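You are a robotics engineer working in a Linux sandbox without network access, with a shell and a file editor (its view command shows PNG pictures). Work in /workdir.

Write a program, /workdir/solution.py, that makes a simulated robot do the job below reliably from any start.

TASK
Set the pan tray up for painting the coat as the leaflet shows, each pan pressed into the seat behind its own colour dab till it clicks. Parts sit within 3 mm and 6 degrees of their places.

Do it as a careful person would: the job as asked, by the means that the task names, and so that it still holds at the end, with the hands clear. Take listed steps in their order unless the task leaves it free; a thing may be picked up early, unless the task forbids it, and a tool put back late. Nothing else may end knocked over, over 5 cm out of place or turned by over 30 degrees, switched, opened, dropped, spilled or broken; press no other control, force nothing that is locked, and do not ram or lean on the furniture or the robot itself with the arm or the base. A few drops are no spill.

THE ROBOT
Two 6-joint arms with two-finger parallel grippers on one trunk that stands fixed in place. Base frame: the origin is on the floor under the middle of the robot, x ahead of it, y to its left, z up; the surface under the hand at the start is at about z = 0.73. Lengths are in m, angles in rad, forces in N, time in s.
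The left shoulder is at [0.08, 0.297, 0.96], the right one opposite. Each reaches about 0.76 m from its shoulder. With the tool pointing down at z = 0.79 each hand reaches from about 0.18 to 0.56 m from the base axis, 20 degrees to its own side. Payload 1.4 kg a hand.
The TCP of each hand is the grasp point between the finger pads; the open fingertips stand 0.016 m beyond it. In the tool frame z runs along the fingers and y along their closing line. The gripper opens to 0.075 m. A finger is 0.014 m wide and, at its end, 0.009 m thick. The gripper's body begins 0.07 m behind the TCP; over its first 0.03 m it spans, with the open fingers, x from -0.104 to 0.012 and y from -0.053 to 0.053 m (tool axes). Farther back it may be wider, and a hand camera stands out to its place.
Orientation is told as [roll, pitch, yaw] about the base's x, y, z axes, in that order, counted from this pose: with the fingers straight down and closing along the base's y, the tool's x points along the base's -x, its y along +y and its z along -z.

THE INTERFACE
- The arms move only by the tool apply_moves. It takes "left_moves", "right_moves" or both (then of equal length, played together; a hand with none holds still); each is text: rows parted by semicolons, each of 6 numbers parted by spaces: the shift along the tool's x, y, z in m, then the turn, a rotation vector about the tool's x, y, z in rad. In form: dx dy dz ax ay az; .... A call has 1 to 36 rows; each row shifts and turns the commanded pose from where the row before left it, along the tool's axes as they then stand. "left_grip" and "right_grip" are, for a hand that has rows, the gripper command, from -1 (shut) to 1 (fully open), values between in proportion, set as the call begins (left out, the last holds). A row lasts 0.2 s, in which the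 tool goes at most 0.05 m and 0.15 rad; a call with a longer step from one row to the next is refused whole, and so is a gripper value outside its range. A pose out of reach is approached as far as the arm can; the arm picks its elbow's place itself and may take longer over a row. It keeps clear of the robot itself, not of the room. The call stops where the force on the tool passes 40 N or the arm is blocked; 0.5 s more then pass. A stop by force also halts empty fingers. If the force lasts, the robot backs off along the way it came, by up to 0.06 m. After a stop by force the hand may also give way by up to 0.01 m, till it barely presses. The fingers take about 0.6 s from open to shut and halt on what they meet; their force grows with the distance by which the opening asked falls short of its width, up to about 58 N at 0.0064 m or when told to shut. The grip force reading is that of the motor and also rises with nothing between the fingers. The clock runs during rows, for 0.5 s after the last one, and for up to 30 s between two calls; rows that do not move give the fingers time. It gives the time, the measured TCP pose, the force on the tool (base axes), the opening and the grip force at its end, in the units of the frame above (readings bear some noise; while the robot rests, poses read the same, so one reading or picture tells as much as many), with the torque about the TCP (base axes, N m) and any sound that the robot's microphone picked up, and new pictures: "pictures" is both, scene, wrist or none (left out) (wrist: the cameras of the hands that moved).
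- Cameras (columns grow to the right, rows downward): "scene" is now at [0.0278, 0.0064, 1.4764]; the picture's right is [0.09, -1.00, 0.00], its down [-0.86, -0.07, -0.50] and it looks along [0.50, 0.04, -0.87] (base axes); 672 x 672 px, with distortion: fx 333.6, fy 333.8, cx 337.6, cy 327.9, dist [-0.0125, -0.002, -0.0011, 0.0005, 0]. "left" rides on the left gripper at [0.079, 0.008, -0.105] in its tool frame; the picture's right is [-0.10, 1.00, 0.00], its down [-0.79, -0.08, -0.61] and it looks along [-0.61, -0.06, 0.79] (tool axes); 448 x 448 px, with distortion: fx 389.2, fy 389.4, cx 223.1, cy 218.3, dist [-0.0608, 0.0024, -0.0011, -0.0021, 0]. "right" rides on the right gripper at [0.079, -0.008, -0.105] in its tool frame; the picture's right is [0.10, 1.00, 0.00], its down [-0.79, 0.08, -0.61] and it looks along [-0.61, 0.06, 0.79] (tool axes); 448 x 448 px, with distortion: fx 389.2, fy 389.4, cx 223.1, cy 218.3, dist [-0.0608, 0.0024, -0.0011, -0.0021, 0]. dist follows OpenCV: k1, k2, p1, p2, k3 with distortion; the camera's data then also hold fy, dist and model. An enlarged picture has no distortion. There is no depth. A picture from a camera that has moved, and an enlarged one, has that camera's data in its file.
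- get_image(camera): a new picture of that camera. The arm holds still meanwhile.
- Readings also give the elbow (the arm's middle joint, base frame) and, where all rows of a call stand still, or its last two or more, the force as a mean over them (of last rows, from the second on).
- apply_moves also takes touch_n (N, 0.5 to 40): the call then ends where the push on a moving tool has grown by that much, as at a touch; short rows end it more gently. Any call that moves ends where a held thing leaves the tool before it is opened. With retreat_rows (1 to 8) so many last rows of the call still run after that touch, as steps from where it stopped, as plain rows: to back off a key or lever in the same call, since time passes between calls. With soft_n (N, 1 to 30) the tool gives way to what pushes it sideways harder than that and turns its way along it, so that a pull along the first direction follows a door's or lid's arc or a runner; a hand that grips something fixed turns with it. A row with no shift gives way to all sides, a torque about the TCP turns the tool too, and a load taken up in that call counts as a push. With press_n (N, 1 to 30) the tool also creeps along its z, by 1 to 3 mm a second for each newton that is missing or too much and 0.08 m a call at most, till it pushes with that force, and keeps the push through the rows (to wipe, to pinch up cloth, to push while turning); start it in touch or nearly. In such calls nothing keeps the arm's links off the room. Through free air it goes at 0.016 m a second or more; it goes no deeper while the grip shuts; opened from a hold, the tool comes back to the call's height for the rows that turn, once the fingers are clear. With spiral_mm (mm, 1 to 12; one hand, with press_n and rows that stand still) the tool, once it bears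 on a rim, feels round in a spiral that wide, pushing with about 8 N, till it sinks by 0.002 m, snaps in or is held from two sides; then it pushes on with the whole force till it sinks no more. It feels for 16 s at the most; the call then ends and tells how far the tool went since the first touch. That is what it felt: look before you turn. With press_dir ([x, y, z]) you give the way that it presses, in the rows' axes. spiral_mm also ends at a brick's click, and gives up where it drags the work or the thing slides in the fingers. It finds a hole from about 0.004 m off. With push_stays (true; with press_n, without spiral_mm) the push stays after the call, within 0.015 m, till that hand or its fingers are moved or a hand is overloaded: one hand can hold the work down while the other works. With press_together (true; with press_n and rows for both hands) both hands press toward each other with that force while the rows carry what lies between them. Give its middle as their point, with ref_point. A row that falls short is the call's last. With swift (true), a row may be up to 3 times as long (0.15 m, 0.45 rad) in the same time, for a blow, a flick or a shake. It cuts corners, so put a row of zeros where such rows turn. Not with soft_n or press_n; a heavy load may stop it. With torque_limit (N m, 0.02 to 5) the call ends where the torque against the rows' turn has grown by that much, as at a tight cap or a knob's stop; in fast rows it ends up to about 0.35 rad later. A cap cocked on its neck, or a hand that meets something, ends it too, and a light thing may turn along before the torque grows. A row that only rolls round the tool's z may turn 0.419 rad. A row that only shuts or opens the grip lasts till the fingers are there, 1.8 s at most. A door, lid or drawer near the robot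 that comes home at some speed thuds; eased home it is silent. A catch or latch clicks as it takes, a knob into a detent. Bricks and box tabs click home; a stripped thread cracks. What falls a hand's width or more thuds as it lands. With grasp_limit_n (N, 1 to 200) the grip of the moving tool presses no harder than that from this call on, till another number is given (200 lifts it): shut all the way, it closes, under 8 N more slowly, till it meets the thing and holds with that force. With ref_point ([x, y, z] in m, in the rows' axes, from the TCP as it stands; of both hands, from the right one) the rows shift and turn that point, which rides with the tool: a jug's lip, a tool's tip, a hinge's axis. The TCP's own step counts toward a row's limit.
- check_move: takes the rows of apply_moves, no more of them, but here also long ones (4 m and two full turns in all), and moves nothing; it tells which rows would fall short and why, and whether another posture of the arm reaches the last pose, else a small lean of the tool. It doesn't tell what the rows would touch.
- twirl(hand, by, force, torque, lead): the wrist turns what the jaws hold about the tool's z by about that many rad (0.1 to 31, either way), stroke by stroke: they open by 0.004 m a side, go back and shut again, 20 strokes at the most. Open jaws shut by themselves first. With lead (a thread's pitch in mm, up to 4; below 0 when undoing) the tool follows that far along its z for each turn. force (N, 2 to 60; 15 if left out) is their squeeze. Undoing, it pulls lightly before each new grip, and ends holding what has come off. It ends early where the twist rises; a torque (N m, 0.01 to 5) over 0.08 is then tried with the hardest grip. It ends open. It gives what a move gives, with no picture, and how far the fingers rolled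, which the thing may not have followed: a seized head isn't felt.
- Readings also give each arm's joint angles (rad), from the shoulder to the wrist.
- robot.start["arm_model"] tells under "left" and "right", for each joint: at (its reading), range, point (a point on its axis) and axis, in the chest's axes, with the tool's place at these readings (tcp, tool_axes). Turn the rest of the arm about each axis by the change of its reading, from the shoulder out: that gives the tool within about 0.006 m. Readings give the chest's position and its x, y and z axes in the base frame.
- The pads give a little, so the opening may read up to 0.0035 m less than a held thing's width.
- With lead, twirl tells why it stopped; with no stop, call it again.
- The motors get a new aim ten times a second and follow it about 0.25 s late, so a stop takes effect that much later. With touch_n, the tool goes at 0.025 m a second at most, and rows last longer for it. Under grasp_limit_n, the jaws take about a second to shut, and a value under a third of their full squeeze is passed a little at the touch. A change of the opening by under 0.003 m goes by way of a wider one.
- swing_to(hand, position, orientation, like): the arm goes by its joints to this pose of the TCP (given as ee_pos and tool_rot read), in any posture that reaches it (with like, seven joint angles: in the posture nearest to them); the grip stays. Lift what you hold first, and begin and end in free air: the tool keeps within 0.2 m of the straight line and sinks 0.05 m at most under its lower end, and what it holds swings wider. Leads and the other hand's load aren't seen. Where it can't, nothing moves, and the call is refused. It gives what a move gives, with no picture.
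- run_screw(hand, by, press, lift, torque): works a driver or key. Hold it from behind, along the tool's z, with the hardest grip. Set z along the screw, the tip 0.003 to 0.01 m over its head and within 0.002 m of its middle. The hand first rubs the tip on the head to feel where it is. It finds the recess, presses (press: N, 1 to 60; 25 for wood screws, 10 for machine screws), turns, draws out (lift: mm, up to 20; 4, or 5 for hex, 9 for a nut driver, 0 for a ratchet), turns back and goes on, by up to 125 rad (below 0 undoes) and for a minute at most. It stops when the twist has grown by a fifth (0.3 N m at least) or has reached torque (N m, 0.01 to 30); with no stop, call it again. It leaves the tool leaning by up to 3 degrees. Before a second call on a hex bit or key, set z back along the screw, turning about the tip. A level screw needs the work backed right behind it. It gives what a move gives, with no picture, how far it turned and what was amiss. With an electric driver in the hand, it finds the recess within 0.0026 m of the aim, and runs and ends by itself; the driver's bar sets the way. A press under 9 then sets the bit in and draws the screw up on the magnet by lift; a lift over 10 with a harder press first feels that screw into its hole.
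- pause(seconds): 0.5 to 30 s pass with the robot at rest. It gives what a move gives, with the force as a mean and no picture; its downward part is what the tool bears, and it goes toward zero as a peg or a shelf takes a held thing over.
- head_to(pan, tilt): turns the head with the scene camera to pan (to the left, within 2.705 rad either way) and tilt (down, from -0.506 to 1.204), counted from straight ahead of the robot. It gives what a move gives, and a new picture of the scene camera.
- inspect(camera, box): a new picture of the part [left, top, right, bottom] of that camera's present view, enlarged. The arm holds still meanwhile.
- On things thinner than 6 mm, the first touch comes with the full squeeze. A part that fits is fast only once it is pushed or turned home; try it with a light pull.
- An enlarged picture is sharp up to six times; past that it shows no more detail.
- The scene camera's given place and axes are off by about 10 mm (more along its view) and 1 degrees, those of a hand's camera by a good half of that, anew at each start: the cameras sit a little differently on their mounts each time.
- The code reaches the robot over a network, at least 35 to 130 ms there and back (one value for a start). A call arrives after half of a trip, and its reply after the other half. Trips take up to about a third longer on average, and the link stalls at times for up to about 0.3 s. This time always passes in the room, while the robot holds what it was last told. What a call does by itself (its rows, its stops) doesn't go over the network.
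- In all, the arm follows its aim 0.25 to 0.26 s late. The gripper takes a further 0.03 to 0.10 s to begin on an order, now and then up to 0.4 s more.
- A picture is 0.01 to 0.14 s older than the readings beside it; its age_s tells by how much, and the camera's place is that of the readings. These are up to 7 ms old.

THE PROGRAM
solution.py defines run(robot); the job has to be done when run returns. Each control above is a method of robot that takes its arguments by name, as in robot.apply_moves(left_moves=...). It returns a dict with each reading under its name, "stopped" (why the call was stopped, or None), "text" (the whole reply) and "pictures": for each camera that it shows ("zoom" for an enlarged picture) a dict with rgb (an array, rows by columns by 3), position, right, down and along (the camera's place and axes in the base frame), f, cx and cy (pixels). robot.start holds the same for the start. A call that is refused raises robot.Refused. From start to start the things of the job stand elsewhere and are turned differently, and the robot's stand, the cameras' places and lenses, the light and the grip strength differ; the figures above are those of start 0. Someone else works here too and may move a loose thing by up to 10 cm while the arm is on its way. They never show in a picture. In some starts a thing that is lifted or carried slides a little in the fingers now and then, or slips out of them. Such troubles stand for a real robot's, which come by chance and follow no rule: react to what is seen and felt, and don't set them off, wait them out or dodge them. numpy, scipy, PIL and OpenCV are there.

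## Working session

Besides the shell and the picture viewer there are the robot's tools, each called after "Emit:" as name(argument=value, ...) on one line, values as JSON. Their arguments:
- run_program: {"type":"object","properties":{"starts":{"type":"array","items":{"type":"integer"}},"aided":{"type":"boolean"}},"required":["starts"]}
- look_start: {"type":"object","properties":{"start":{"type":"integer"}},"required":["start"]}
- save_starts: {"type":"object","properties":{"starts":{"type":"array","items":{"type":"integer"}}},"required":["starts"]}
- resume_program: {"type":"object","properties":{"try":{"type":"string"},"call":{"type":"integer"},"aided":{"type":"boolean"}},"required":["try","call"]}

Start 0 reads:
time_s: 0.0
left_ee_pos: [0.3038, 0.2502, 0.9566]
left_tool_rot: [-0.009, 0.002, 0.002]
left_contact_force: [0.3, -0.2, -0.4]
left_ft_torque: [-0.02, -0.01, 0.02]
left_width: 0.0751
left_finger_force: 0.1
left_joint angles: [0.166, 0.082, 0.0, 1.834, 1.227, 1.562, 0.168]
left_elbow: [0.1009, 0.2943, 1.2224]
right_ee_pos: [0.2706, -0.0326, 0.9571]
right_tool_rot: [0.011, 0.0, 0.004]
right_contact_force: [-0.7, 0.4, 0.6]
right_ft_torque: [0.01, -0.05, -0.02]
right_width: 0.075
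right_finger_force: 0.0
right_joint angles: [0.808, 0.37, 0.0, 1.475, 1.29, 1.564, 0.805]
right_elbow: [0.1386, -0.2164, 1.2067]
chest position: [0.0001, -0.0, 0.9599]
chest axes: [[1.0, 0.0004, 0.0], [-0.0004, 1.0, 0.0], [0.0, 0.0, 1.0]]
head pan, tilt: [0.086, 1.049]
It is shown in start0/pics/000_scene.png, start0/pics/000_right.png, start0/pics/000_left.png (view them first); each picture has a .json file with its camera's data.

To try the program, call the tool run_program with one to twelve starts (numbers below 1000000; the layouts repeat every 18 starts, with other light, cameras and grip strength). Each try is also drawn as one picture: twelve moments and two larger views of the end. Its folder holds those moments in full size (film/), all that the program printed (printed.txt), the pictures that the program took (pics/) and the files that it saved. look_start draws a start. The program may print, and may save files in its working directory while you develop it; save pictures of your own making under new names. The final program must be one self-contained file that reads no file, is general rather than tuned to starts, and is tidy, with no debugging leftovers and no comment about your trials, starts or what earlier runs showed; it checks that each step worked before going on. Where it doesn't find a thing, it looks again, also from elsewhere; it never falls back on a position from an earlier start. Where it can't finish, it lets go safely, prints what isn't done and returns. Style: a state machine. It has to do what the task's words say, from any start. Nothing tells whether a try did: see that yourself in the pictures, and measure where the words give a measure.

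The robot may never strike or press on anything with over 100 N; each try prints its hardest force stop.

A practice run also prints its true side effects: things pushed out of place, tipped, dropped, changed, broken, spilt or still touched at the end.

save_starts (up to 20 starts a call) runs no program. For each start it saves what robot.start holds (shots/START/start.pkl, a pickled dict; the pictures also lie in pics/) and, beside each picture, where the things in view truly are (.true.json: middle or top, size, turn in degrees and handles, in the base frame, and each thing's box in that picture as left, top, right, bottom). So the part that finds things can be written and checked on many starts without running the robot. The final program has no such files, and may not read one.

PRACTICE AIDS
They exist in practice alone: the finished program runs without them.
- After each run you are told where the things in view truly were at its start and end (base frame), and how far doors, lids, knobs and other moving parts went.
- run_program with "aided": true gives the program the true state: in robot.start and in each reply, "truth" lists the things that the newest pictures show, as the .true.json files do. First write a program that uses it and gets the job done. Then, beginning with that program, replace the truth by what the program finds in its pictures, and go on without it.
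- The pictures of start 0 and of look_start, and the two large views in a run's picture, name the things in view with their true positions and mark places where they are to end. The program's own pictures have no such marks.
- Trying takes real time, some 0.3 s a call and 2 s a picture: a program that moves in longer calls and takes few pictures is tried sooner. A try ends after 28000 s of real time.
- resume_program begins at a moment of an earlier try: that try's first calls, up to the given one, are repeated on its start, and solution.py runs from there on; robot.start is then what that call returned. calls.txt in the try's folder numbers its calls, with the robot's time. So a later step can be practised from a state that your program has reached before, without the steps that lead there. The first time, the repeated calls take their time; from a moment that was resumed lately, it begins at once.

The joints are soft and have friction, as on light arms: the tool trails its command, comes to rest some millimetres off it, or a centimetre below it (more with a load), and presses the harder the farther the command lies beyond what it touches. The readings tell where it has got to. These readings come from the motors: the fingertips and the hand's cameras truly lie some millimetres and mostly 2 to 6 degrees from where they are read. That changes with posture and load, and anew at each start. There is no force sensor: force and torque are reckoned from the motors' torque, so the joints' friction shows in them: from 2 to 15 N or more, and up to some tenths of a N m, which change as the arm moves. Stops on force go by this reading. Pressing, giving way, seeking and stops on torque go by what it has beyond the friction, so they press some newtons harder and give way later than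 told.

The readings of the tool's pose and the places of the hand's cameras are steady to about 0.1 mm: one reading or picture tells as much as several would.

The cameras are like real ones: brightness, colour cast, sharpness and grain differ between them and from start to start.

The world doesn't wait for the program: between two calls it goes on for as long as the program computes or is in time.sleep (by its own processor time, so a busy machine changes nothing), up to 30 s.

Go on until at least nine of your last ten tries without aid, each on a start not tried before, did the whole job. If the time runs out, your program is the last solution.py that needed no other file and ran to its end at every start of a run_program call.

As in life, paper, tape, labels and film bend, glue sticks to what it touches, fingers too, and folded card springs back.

```bash
cd /workdir; ls -laR . | head -50; cat start0/pics/*.json; nproc; free -g
```

```text
.:
total 16
drwxr-xr-x  4 agent agent 4096 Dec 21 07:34 .
drwxr-xr-x 22 root  root  4096 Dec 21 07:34 ..
drwxr-xr-x  2 agent agent 4096 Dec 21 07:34 pics
drwxr-xr-x  3 agent agent 4096 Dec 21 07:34 start0

./pics:
total 8
drwxr-xr-x 2 agent agent 4096 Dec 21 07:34 .
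drwxr-xr-x 4 agent agent 4096 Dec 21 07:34 ..

./start0:
total 12
drwxr-xr-x 3 agent agent 4096 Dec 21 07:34 .
drwxr-xr-x 4 agent agent 4096 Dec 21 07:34 ..
drwxr-xr-x 2 agent agent 4096 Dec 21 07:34 pics

./start0/pics:
total 1064
drwxr-xr-x 2 agent agent   4096 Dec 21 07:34 .
drwxr-xr-x 3 agent agent   4096 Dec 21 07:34 ..
-rw-r--r-- 1 agent agent    277 Jan  1  1970 000_left.json
-rw-r--r-- 1 agent agent 265023 Jan  1  1970 000_left.png
-rw-r--r-- 1 agent agent    279 Jan  1  1970 000_right.json
-rw-r--r-- 1 agent agent 244543 Jan  1  1970 000_right.png
-rw-r--r-- 1 agent agent    276 Jan  1  1970 000_scene.json
-rw-r--r-- 1 agent agent 554067 Jan  1  1970 000_scene.png
{"position": [0.2256, 0.2578, 1.061], "right": [0.0953, 0.9954, -0.0088], "down": [0.7893, -0.0701, 0.61], "along": [0.6066, -0.0651, -0.7924], "f": 389.2, "cx": 223.1, "cy": 218.3, "fy": 389.4, "dist": [-0.0608, 0.0024, -0.0011, -0.0021, 0], "model": "radial", "age_s": 0.033}{"position": [0.1917, -0.0411, 1.0614], "right": [-0.1015, 0.9948, 0.0102], "down": [0.7878, 0.0741, 0.6114], "along": [0.6075, 0.0701, -0.7912], "f": 389.2, "cx": 223.1, "cy": 218.3, "fy": 389.4, "dist": [-0.0608, 0.0024, -0.0011, -0.0021, 0], "model": "radial", "age_s": 0.027}{"position": [0.0278, 0.0064, 1.4764], "right": [0.086, -0.9963, 0.0], "down": [-0.8634, -0.0745, -0.4991], "along": [0.4972, 0.0429, -0.8666], "f": 333.6, "cx": 337.6, "cy": 327.9, "fy": 333.8, "dist": [-0.0125, -0.002, -0.0011, 0.0005, 0], "model": "radial", "age_s": 0.046}2
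               total        used        free      shared  buff/cache   available
Mem:               3           0           3           0           0           3
Swap:              0           0           0
```

View /workdir/start0/pics/000_scene.png

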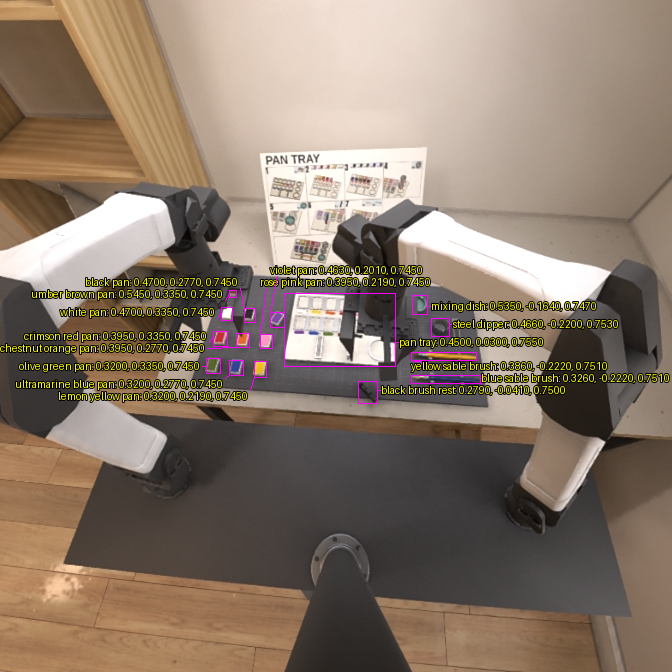

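View /workdir/start0/pics/000_right.png

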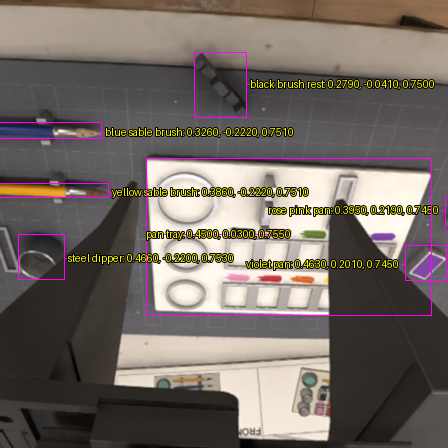

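View /workdir/start0/pics/000_left.png

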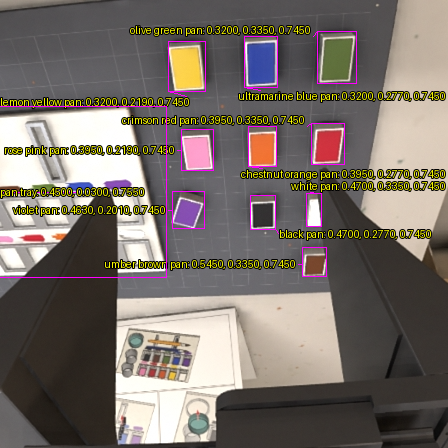

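Emit:
save_starts(starts=[0,1,2,3,4,5,6,7,8,9,10,11,12,13,14,15,16,17])

```text
shots/0: start.pkl, pics/000_scene.true.json, pics/000_right.true.json, pics/000_left.true.json
shots/1: start.pkl, pics/000_scene.true.json, pics/000_right.true.json, pics/000_left.true.json
shots/2: start.pkl, pics/000_scene.true.json, pics/000_right.true.json, pics/000_left.true.json
shots/3: start.pkl, pics/000_scene.true.json, pics/000_right.true.json, pics/000_left.true.json
shots/4: start.pkl, pics/000_scene.true.json, pics/000_right.true.json, pics/000_left.true.json
shots/5: start.pkl, pics/000_scene.true.json, pics/000_right.true.json, pics/000_left.true.json
shots/6: start.pkl, pics/000_scene.true.json, pics/000_right.true.json, pics/000_left.true.json
shots/7: start.pkl, pics/000_scene.true.json, pics/000_right.true.json, pics/000_left.true.json
shots/8: start.pkl, pics/000_scene.true.json, pics/000_right.true.json, pics/000_left.true.json
shots/9: start.pkl, pics/000_scene.true.json, pics/000_right.true.json, pics/000_left.true.json
shots/10: start.pkl, pics/000_scene.true.json, pics/000_right.true.json, pics/000_left.true.json
shots/11: start.pkl, pics/000_scene.true.json, pics/000_right.true.json, pics/000_left.true.json
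shots/12: start.pkl, pics/000_scene.true.json, pics/000_right.true.json, pics/000_left.true.json
shots/13: start.pkl, pics/000_scene.true.json, pics/000_right.true.json, pics/000_left.true.json
shots/14: start.pkl, pics/000_scene.true.json, pics/000_right.true.json, pics/000_left.true.json
shots/15: start.pkl, pics/000_scene.true.json, pics/000_right.true.json, pics/000_left.true.json
shots/16: start.pkl, pics/000_scene.true.json, pics/000_right.true.json, pics/000_left.true.json
shots/17: start.pkl, pics/000_scene.true.json, pics/000_right.true.json, pics/000_left.true.json
```

```bash
cd /workdir; cat > solution.py <<'EOF'
import numpy as np
from PIL import Image
def run(robot):
    print(robot.start.keys())
    print(robot.start['text'])
    print(robot.start['arm_model'])
    print({k:v for k,v in robot.start.items() if k not in ('pictures','text','arm_model')})
    r = robot.inspect(camera='scene', box=[250,140,440,280])
    print(r['text'])
    print({k:v for k,v in r['pictures']['zoom'].items() if k!='rgb'}, r['pictures']['zoom']['rgb'].shape)
    r = robot.apply_moves(right_moves=';'.join(['0 -0.04 0 0 0 0']*8), left_moves=';'.join(['0 0.02 0 0 0 0']*8), pictures='both')
    print(r['text'])
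    r = robot.inspect(camera='scene', box=[250,140,440,290])
    r = robot.inspect(camera='scene', box=[255,145,350,240])
    r = robot.inspect(camera='scene', box=[335,145,430,240])
    r = robot.inspect(camera='scene', box=[260,195,355,290])
    r = robot.inspect(camera='scene', box=[280,270,400,390])
    r = robot.inspect(camera='scene', box=[185,270,305,390])
    r = robot.inspect(camera='scene', box=[380,280,500,400])
EOF
```

```text
(no output)
```

Emit:
run_program(starts=[0], aided=true)

```text
start 0: the program ran to its end; ended at 4 s after 9 calls; force stops 0; side effects: none; picture: runs/002_start0/film.png
truly, at the start (base frame, m): steel dipper middle [0.466, -0.22, 0.753], turned 25.0 degrees; mixing dish middle [0.535, -0.164, 0.747], turned -10.0 degrees; black brush rest middle [0.279, -0.041, 0.75], turned -45.0 degrees; blue sable brush middle [0.326, -0.222, 0.751], turned -180.0 degrees; yellow sable brush middle [0.386, -0.222, 0.751], turned -180.0 degrees; olive green pan middle [0.32, 0.335, 0.745], turned -90.0 degrees; ultramarine blue pan middle [0.32, 0.277, 0.745], turned -90.0 degrees; lemon yellow pan middle [0.32, 0.219, 0.745], turned -90.0 degrees; crimson red pan middle [0.395, 0.335, 0.745], turned -90.0 degrees; chestnut orange pan middle [0.395, 0.277, 0.745], turned -90.0 degrees; rose pink pan middle [0.395, 0.219, 0.745], turned -90.0 degrees; white pan middle [0.47, 0.335, 0.745], turned -90.0 degrees; black pan middle [0.47, 0.277, 0.745], turned -90.0 degrees; violet pan middle [0.463, 0.201, 0.745], turned -112.0 degrees; umber brown pan middle [0.545, 0.335, 0.745], turned -90.0 degrees; pan tray middle [0.45, 0.03, 0.755], turned -90.0 degrees
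truly, at the end (base frame, m): steel dipper middle [0.706, -0.298, 0.745], turned -108.0 degrees; steel dipper middle [0.466, -0.22, 0.753], turned 25.0 degrees; mixing dish middle [0.535, -0.164, 0.747], turned -10.0 degrees; black brush rest middle [0.279, -0.041, 0.75], turned -45.0 degrees; blue sable brush middle [0.326, -0.222, 0.751], turned -180.0 degrees; yellow sable brush middle [0.386, -0.222, 0.751], turned -180.0 degrees; olive green pan middle [0.32, 0.335, 0.745], turned -90.0 degrees; ultramarine blue pan middle [0.32, 0.277, 0.745], turned -90.0 degrees; lemon yellow pan middle [0.32, 0.219, 0.745], turned -90.0 degrees; crimson red pan middle [0.395, 0.335, 0.745], turned -90.0 degrees; chestnut orange pan middle [0.395, 0.277, 0.745], turned -90.0 degrees; rose pink pan middle [0.395, 0.219, 0.745], turned -90.0 degrees; white pan middle [0.47, 0.335, 0.745], turned -90.0 degrees; black pan middle [0.47, 0.277, 0.745], turned -90.0 degrees; violet pan middle [0.463, 0.201, 0.745], turned -112.0 degrees; umber brown pan middle [0.545, 0.335, 0.745], turned -90.0 degrees
foot_top_z': [0.738, 0.752]}, {'name': 'lemon yellow pan', 'centre': [0.32, 0.219, 0.745], 'size': [0.024, 0.034, 0.014], 'yaw': -90.0, 'tilt': 0, 'foot_top_z': [0.738, 0.752]}, {'name': 'crimson red pan', 'centre': [0.395, 0.335, 0.745], 'size': [0.024, 0.034, 0.014], 'yaw': -90.0, 'tilt': 0, 'foot_top_z': [0.738, 0.752]}, {'name': 'chestnut orange pan', 'centre': [0.395, 0.277, 0.745], 'size': [0.024, 0.034, 0.014], 'yaw': -90.0, 'tilt': 0, 'foot_top_z': [0.738, 0.752]}, {'name': 'rose pink pan', 'centre': [0.395, 0.219, 0.745], 'size': [0.024, 0.034, 0.014], 'yaw': -90.0, 'tilt': 0, 'foot_top_z': [0.738, 0.752]}, {'name': 'white pan', 'centre': [0.47, 0.335, 0.745], 'size': [0.024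, 0.034, 0.014], 'yaw': -90.0, 'tilt': 0, 'foot_top_z': [0.738, 0.752]}, {'name': 'black pan', 'centre': [0.47, 0.277, 0.745], 'size': [0.024, 0.034, 0.014], 'yaw': -90.0, 'tilt': 0, 'foot_top_z': [0.738, 0.752]}, {'name': 'violet pan', 'centre': [0.463, 0.201, 0.745], 'size': [0.024, 0.034, 0.014], 'yaw': -112.0, 'tilt': 0, 'foot_top_z': [0.738, 0.752]}, {'name': 'umber brown pan', 'centre': [0.545, 0.335, 0.745], 'size': [0.024, 0.034, 0.014], 'yaw': -90.0, 'tilt': 0, 'foot_top_z': [0.738, 0.752]}, {'name': 'pan tray', 'centre': [0.45, 0.03, 0.755], 'size': [0.27, 0.2, 0.035], 'yaw': -90.0, 'tilt': 0, 'foot_top_z': [0.738, 0.773]}]}
3.52 times; it has an f, cx and cy of its own
{'position': array([0.0278, 0.0064, 1.4764]), 'right': array([ 0.0856, -0.9963,  0.    ]), 'down': array([-0.8634, -0.0742, -0.4991]), 'along': array([ 0.4972,  0.0427, -0.8666]), 'f': 1175.2, 'cx': 310.1, 'cy': 752.1, 'age_s': 0.03} (672, 672, 3)
time_s: 2.5
left_ee_pos: [0.3032, 0.4105, 0.955]
left_tool_rot: [-0.003, 0.0, 0.002]
left_contact_force: [-1.9, -2.1, -1.8]
left_ft_torque: [0.0, -0.06, 0.01]
left_width: 0.0751
left_finger_force: 0.0
left_joint angles: [-0.37, 0.141, 0.0, 1.773, 1.229, 1.567, -0.367]
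left_elbow: [0.114, 0.3246, 1.2224]
right_ee_pos: [0.2654, -0.3557, 0.955]
right_tool_rot: [0.0, 0.005, 0.002]
right_contact_force: [-3.3, 1.1, -1.2]
right_ft_torque: [-0.05, 0.04, -0.05]
right_width: 0.075
right_finger_force: 0.0
right_joint angles: [-0.218, -0.052, 0.0, 1.977, 1.222, 1.573, -0.22]
right_elbow: [0.0647, -0.3007, 1.2231]
left joints allow a turn about the tool's z of: [1.745, -2.618]
right joints allow a turn about the tool's z of: [2.443, -1.92]
chest position: [0.0001, -0.0, 0.9599]
chest axes: [[1.0, 0.0, 0.0], [0.0, 1.0, 0.0], [0.0, 0.0, 1.0]]
head pan, tilt: [0.086, 1.049]
```

```bash
cd /workdir; ls -R runs | head -60; cat runs/002_start0/printed.txt | cut -c1-3000; cat shots/0/pics/000_scene.true.json
```

```text
runs:
002_start0

runs/002_start0:
calls.txt
film
film.png
pics
printed.txt
solution.py

runs/002_start0/film:
00_0s.png
01_0s.png
02_0s.png
03_2s.png
04_2s.png
05_2s.png
06_2s.png
07_2s.png
08_2s.png
09_4s.png
10_4s.png
11_4s.png

runs/002_start0/pics:
000_left.json
000_left.png
000_right.json
000_right.png
000_scene.json
000_scene.png
001_zoom.json
001_zoom.png
002_left.json
002_left.png
002_right.json
002_right.png
002_scene.json
002_scene.png
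003_zoom.json
003_zoom.png
004_zoom.json
004_zoom.png
005_zoom.json
005_zoom.png
006_zoom.json
006_zoom.png
007_zoom.json
007_zoom.png
008_zoom.json
008_zoom.png
009_zoom.json
009_zoom.png
dict_keys(['stopped', 'text', 'time_s', 'left_ee_pos', 'left_tool_rot', 'left_contact_force', 'left_ft_torque', 'left_width', 'left_finger_force', 'left_joint angles', 'left_elbow', 'right_ee_pos', 'right_tool_rot', 'right_contact_force', 'right_ft_torque', 'right_width', 'right_finger_force', 'right_joint angles', 'right_elbow', 'chest position', 'chest axes', 'head pan, tilt', 'truth', 'pictures', 'arm_model'])
time_s: 0.0
left_ee_pos: [0.3038, 0.2502, 0.9566]
left_tool_rot: [-0.009, 0.002, 0.002]
left_contact_force: [0.3, -0.2, -0.4]
left_ft_torque: [-0.02, -0.01, 0.02]
left_width: 0.0751
left_finger_force: 0.1
left_joint angles: [0.166, 0.082, 0.0, 1.834, 1.227, 1.562, 0.168]
left_elbow: [0.1009, 0.2943, 1.2224]
right_ee_pos: [0.2706, -0.0326, 0.9571]
right_tool_rot: [0.011, 0.0, 0.004]
right_contact_force: [-0.7, 0.4, 0.6]
right_ft_torque: [0.01, -0.05, -0.02]
right_width: 0.075
right_finger_force: 0.0
right_joint angles: [0.808, 0.37, 0.0, 1.475, 1.29, 1.564, 0.805]
right_elbow: [0.1386, -0.2164, 1.2067]
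chest position: [0.0001, -0.0, 0.9599]
chest axes: [[1.0, 0.0004, 0.0], [-0.0004, 1.0, 0.0], [0.0, 0.0, 1.0]]
head pan, tilt: [0.086, 1.049]
{'left': {'at': [0.16616, 0.08133, 0.0, 1.83452, 1.22662, 1.56172, 0.16685], 'range': [[-2.58309, 3.01942], [-1.53589, 2.05949], [0.0, 0.0], [0.03491, 3.05433], [-1.53589, 1.53589], [0.03491, 3.10669], [-2.05949, 2.05949]], 'point': [[0.06, 0.3, -0.0409], [0.0797, 0.2967, 0.0], [0.0797, 0.2967, 0.0], [0.1009, 0.2931, 0.2631], [0.3483, 0.2516, 0.2367], [0.3872, 0.2452, 0.1627], [0.3481, 0.2514, 0.1274]], 'axis': [[0.0, 0.0, -1.0], [0.1653, 0.9862, 0.0], [0.0, 0.0, 0.0], [0.1653, 0.9862, 0.0], [0.1653, 0.9862, 0.0], [0.9862, -0.1653, -0.001], [0.0025, 0.0088, 1.0]], 'slides': [False, False, False, False, False, False, False], 'tcp': [0.3038, 0.2502, -0.0035], 'tool_axes': [[-1.0, -0.0008, 0.0025], [-0.0008, 1.0, -0.0088], [-0.0025, -0.0088, -1.0]]}, 'right': {'at': [0.80721, 0.37053, 0.0, 1.4748, 1.28962, 1.56364, 0.80425], 'range': [[-2.58309, 3.01942], [-1.53589, 2.05949], [0.0, 0.0], [0.03491, 3.05433], [-1.53589, 1.53589], [0.03491, 3.10669], [-2.05949, 2.05949]], 'point': [[0.06, -0.3, -0.0409], [0.0738, -0.2855, 0.0], [0.0738, -0.2855, 0.0], [0.1399, -0.2165, 0.2461], [0.3142, -0.0344, 0.2374], [0.3419, -0.0055, 0.1636], [0.3146, -0.0337, 0.1281]], 'axis': [[0.0, 0.0, 1.0], [-0.7224, 0.6915, 0.0], [0.0, 0.0, 0.0], [-0.7224, 0.6915, 0.0], [-0.7224, 0.6915, 0.0], [-0.6915, -0.7224, -0.0064], [-0.0008, 0.0097, -1.0]], 'slides': [False, False, False, False, False, False, False], 'tcp': [0.2705, -0.0326, -0.0029], 'tool_axes': [[-1.0, -0.0029, 0.0007], [-0.0029, 1.0, 0.0097], [-0.0008, 0.0097, -1.0]]}}
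{'stopped': None, 'time_s': 0.0, 'left_ee_pos': [0.3038, 0.2502, 0.9566], 'left_tool_rot': [-0.009, 0.002, 0.002], 'left_contact_force': [0.3, -0.2, -0.4], 'left_ft_torque': [-0.02, -0.01, 0.02], 'left_width': 0.0751, 'left_finger_force': 0.1, 'left_joint angles': [0.166, 0.082, 0.0, 1.834, 1.227, 1.562, 0.168], 'left_elbow': [0.1009, 0.2943, 1.2224], 'right_ee_pos': [0.2706, -0.0326, 0.9571], 'right_tool_rot': [0.011, 0.0, 0.004], 'right_contact_force': [-0.7, 0.4, 0.6], 'right_ft_torque': [0.01, -0.05, -0.02], 'right_width': 0.075, 'right_finger_force': 0.0, 'right_joint angles': [0.808, 0.37, 0.0, 1.475, 1.29, 1.564, 0.805], 'right_elbow': [0.1386, -0.2164, 1.2067], 'chest position': [0.0001, -0.0, 0.9599], 'chest axes': [[1.0, 0.0004, 0.0], [-0.0004, 1.0, 0.0], [0.0, 0.0, 1.0]], 'head pan, tilt': [0.086, 1.049], 'truth': [{'name': 'steel dipper', 'centre': [0.466, -0.22, 0.753], 'size': [0.039, 0.038, 0.03], 'yaw': 25.0, 'tilt': 0, 'foot_top_z': [0.738, 0.768]}, {'name': 'mixing dish', 'centre': [0.535, -0.164, 0.747], 'size': [0.052, 0.052, 0.018], 'yaw': -10.0, 'tilt': 0, 'foot_top_z': [0.738, 0.756]}, {'name': 'black brush rest', 'centre': [0.279, -0.041, 0.75], 'size': [0.008, 0.054, 0.024], 'yaw': -45.0, 'tilt': 0, 'foot_top_z': [0.738, 0.762]}, {'name': 'blue sable brush', 'centre': [0.326, -0.222, 0.751], 'size': [0.01, 0.01, 0.16], 'yaw': -180.0, 'tilt': 90, 'foot_top_z': [0.745, 0.757]}, {'name': 'yellow sable brush', 'centre': [0.386, -0.222, 0.751], 'size': [0.01, 0.01, 0.16], 'yaw': -180.0, 'tilt': 90, 'foot_top_z': [0.745, 0.757]}, {'name': 'olive green pan', 'centre': [0.32, 0.335, 0.745], 'size': [0.024, 0.034, 0.014], 'yaw': -90.0, 'tilt': 0, 'foot_top_z': [0.738, 0.752]}, {'name': 'ultramarine blue pan', 'centre': [0.32, 0.277, 0.745], 'size': [0.024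, 0.034, 0.014], 'yaw': -90.0, 'tilt': 0, 'foot_top_z': [0.738, 0.752]}, {'name': 'lemon yellow pan', 'centre': [0.32, 0.219, 0.745], 'size': [0.024, 0.034, 0.014], 'yaw': -90.0, 'tilt': 0, 'foot_top_z': [0.738, 0.752]}, {'name': 'crimson red pan', 'centre': [0.395, 0.335, 0.745], 'size': [0.024, 0.034, 0.014], 'yaw': -90.0, 'tilt': 0, 'foot_top_z': [0.738, 0.752]}, {'name': 'chestnut orange pan', 'centre': [0.395, 0.277, 0.745], 'size': [0.024, 0.034, 0.014], 'yaw': -90.0, 'tilt': 0, 'foot_top_z': [0.738, 0.752]}, {'name': 'rose pink pan', 'centre': [0.395, 0.219, 0.745], 'size': [0.024, 0.034, 0.014], 'yaw': -90.0, 'tilt': 0, 'foot_top_z': [0.738, 0.752]}, {'name': 'white pan', 'centre': [0.47, 0.335, 0.745], 'size': [0.024, 0.034, 0.014], 'yaw': -90.0, 'tilt': 0, 'foot_top_z': [0.738, 0.752]}, {'name': 'black pan', 'centre': [0.47, 0.277, 0.745], 'size': [0.024, 0.034, 0.014], 'yaw': -90.0, 'tilt': 0, 'foot_top_z': [0.738, 0.752]}, {'name': 'violet pan', 'centre': [0.463, 0.201, 0.745], 'size': [0.024, 0.034, 0.014], 'yaw': -112.0, 'tilt': 0, 'foot_top_z': [0.738, 0.752]}, {'name': 'umber brown pan', 'centre': [0.545, 0.335, 0.745], 'size': [0.024, 0.034, 0.014], 'yaw': -90.0, 
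3.52 times; it has an f, cx and cy of its own
{'position': array([0.0278, 0.0064, 1.4764]), 'right': array([ 0.0856, -0.9963,  0.    ]), 'down': array([-0.8634, -0.0742, -0.4991]), 'along': array([ 0.4972,  0.0427, -0.8666]), 'f': 1175.2, 'cx': 310.1, 'cy': 752.1, 'age_s': 0.03} (672, 672, 3)
time_s: 2.5
left_ee_pos: [0.3032, 0.4105, 0.955]
left_tool_rot: [-0.003, 0.0, 0.002]
left_contact_force: [-1.9, -2.1, -1.8]
left_ft_torque: [0.0, -0.06, 0.01]
left_width: 0.0751
left_finger_force: 0.0
left_joint angles: [-0.37, 0.141, 0.0, 1.773, 1.229, 1.567, -0.367]
left_elbow: [0.114, 0.3246, 1.2224]
right_ee_pos: [0.2654, -0.3557, 0.955]
right_tool_rot: [0.0, 0.005, 0.002]
right_contact_force: [-3.3, 1.1, -1.2]
right_ft_torque: [-0.05, 0.04, -0.05]
right_width: 0.075
right_finger_force: 0.0
right_joint angles: [-0.218, -0.052, 0.0, 1.977, 1.222, 1.573, -0.22]
right_elbow: [0.0647, -0.3007, 1.2231]
left joints allow a turn about the tool's z of: [1.745, -2.618]
right joints allow a turn about the tool's z of: [2.443, -1.92]
chest position: [0.0001, -0.0, 0.9599]
chest axes: [[1.0, 0.0, 0.0], [0.0, 1.0, 0.0], [0.0, 0.0, 1.0]]
head pan, tilt: [0.086, 1.049]
{"time_s": 0.0, "things": [{"name": "steel dipper", "centre": [0.466, -0.22, 0.753], "size": [0.039, 0.038, 0.03], "yaw": 25.0, "tilt": 0, "foot_top_z": [0.738, 0.768], "box": [431, 318, 449, 336]}, {"name": "mixing dish", "centre": [0.535, -0.164, 0.747], "size": [0.052, 0.052, 0.018], "yaw": -10.0, "tilt": 0, "foot_top_z": [0.738, 0.756], "box": [412, 295, 427, 314]}, {"name": "black brush rest", "centre": [0.279, -0.041, 0.75], "size": [0.008, 0.054, 0.024], "yaw": -45.0, "tilt": 0, "foot_top_z": [0.738, 0.762], "box": [358, 381, 377, 403]}, {"name": "blue sable brush", "centre": [0.326, -0.222, 0.751], "size": [0.01, 0.01, 0.16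], "yaw": -180.0, "tilt": 90, "foot_top_z": [0.745, 0.757], "box": [411, 375, 480, 383]}, {"name": "yellow sable brush", "centre": [0.386, -0.222, 0.751], "size": [0.01, 0.01, 0.16], "yaw": -180.0, "tilt": 90, "foot_top_z": [0.745, 0.757], "box": [411, 352, 476, 360]}, {"name": "olive green pan", "centre": [0.32, 0.335, 0.745], "size": [0.024, 0.034, 0.014], "yaw": -90.0, "tilt": 0, "foot_top_z": [0.738, 0.752], "box": [206, 358, 220, 373]}, {"name": "ultramarine blue pan", "centre": [0.32, 0.277, 0.745], "size": [0.024, 0.034, 0.014], "yaw": -90.0, "tilt": 0, "foot_top_z": [0.738, 0.752], "box": [229, 360, 243, 375]}, {"name": "lemon yellow pan", "centre": [0.32, 0.219, 0.745], "size": [0.024, 0.034, 0.014], "yaw": -90.0, "tilt": 0, "foot_top_z": [0.738, 0.752], "box": [254, 361, 266, 377]}, {"name": "crimson red pan", "centre": [0.395, 0.335, 0.745], "size": [0.024, 0.034, 0.014], "yaw": -90.0, "tilt": 0, "foot_top_z": [0.738, 0.752], "box": [213, 331, 227, 346]}, {"name": "chestnut orange pan", "centre": [0.395, 0.277, 0.745], "size": [0.024, 0.034, 0.014], "yaw": -90.0, "tilt": 0, "foot_top_z": [0.738, 0.752], "box": [236, 333, 249, 347]}, {"name": "rose pink pan", "centre": [0.395, 0.219, 0.745], "size": [0.024, 0.034, 0.014], "yaw": -90.0, "tilt": 0, "foot_top_z": [0.738, 0.752], "box": [260, 334, 272, 348]}, {"name": "white pan", "centre": [0.47, 0.335, 0.745], "size": [0.024, 0.034, 0.014], "yaw": -90.0, "tilt": 0, "foot_top_z": [0.738, 0.752], "box": [221, 307, 232, 320]}, {"name": "black pan", "centre": [0.47, 0.277, 0.745], "size": [0.024, 0.034, 0.014], "yaw": -90.0, "tilt": 0, "foot_top_z": [0.738, 0.752], "box": [244, 308, 255, 322]}, {"name": "violet pan", "centre": [0.463, 0.201, 0.745], "size": [0.024, 0.034, 0.014], "yaw": -112.0, "tilt": 0, "foot_top_z":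 [0.738, 0.752], "box": [270, 312, 284, 327]}, {"name": "umber brown pan", "centre": [0.545, 0.335, 0.745], "size": [0.024, 0.034, 0.014], "yaw": -90.0, "tilt": 0, "foot_top_z": [0.738, 0.752], "box": [229, 290, 236, 297]}, {"name": "pan tray", "centre": [0.45, 0.03, 0.755], "size": [0.27, 0.2, 0.035], "yaw": -90.0, "tilt": 0, "foot_top_z": [0.738, 0.773], "box": [284, 293, 395, 366]}]}
```

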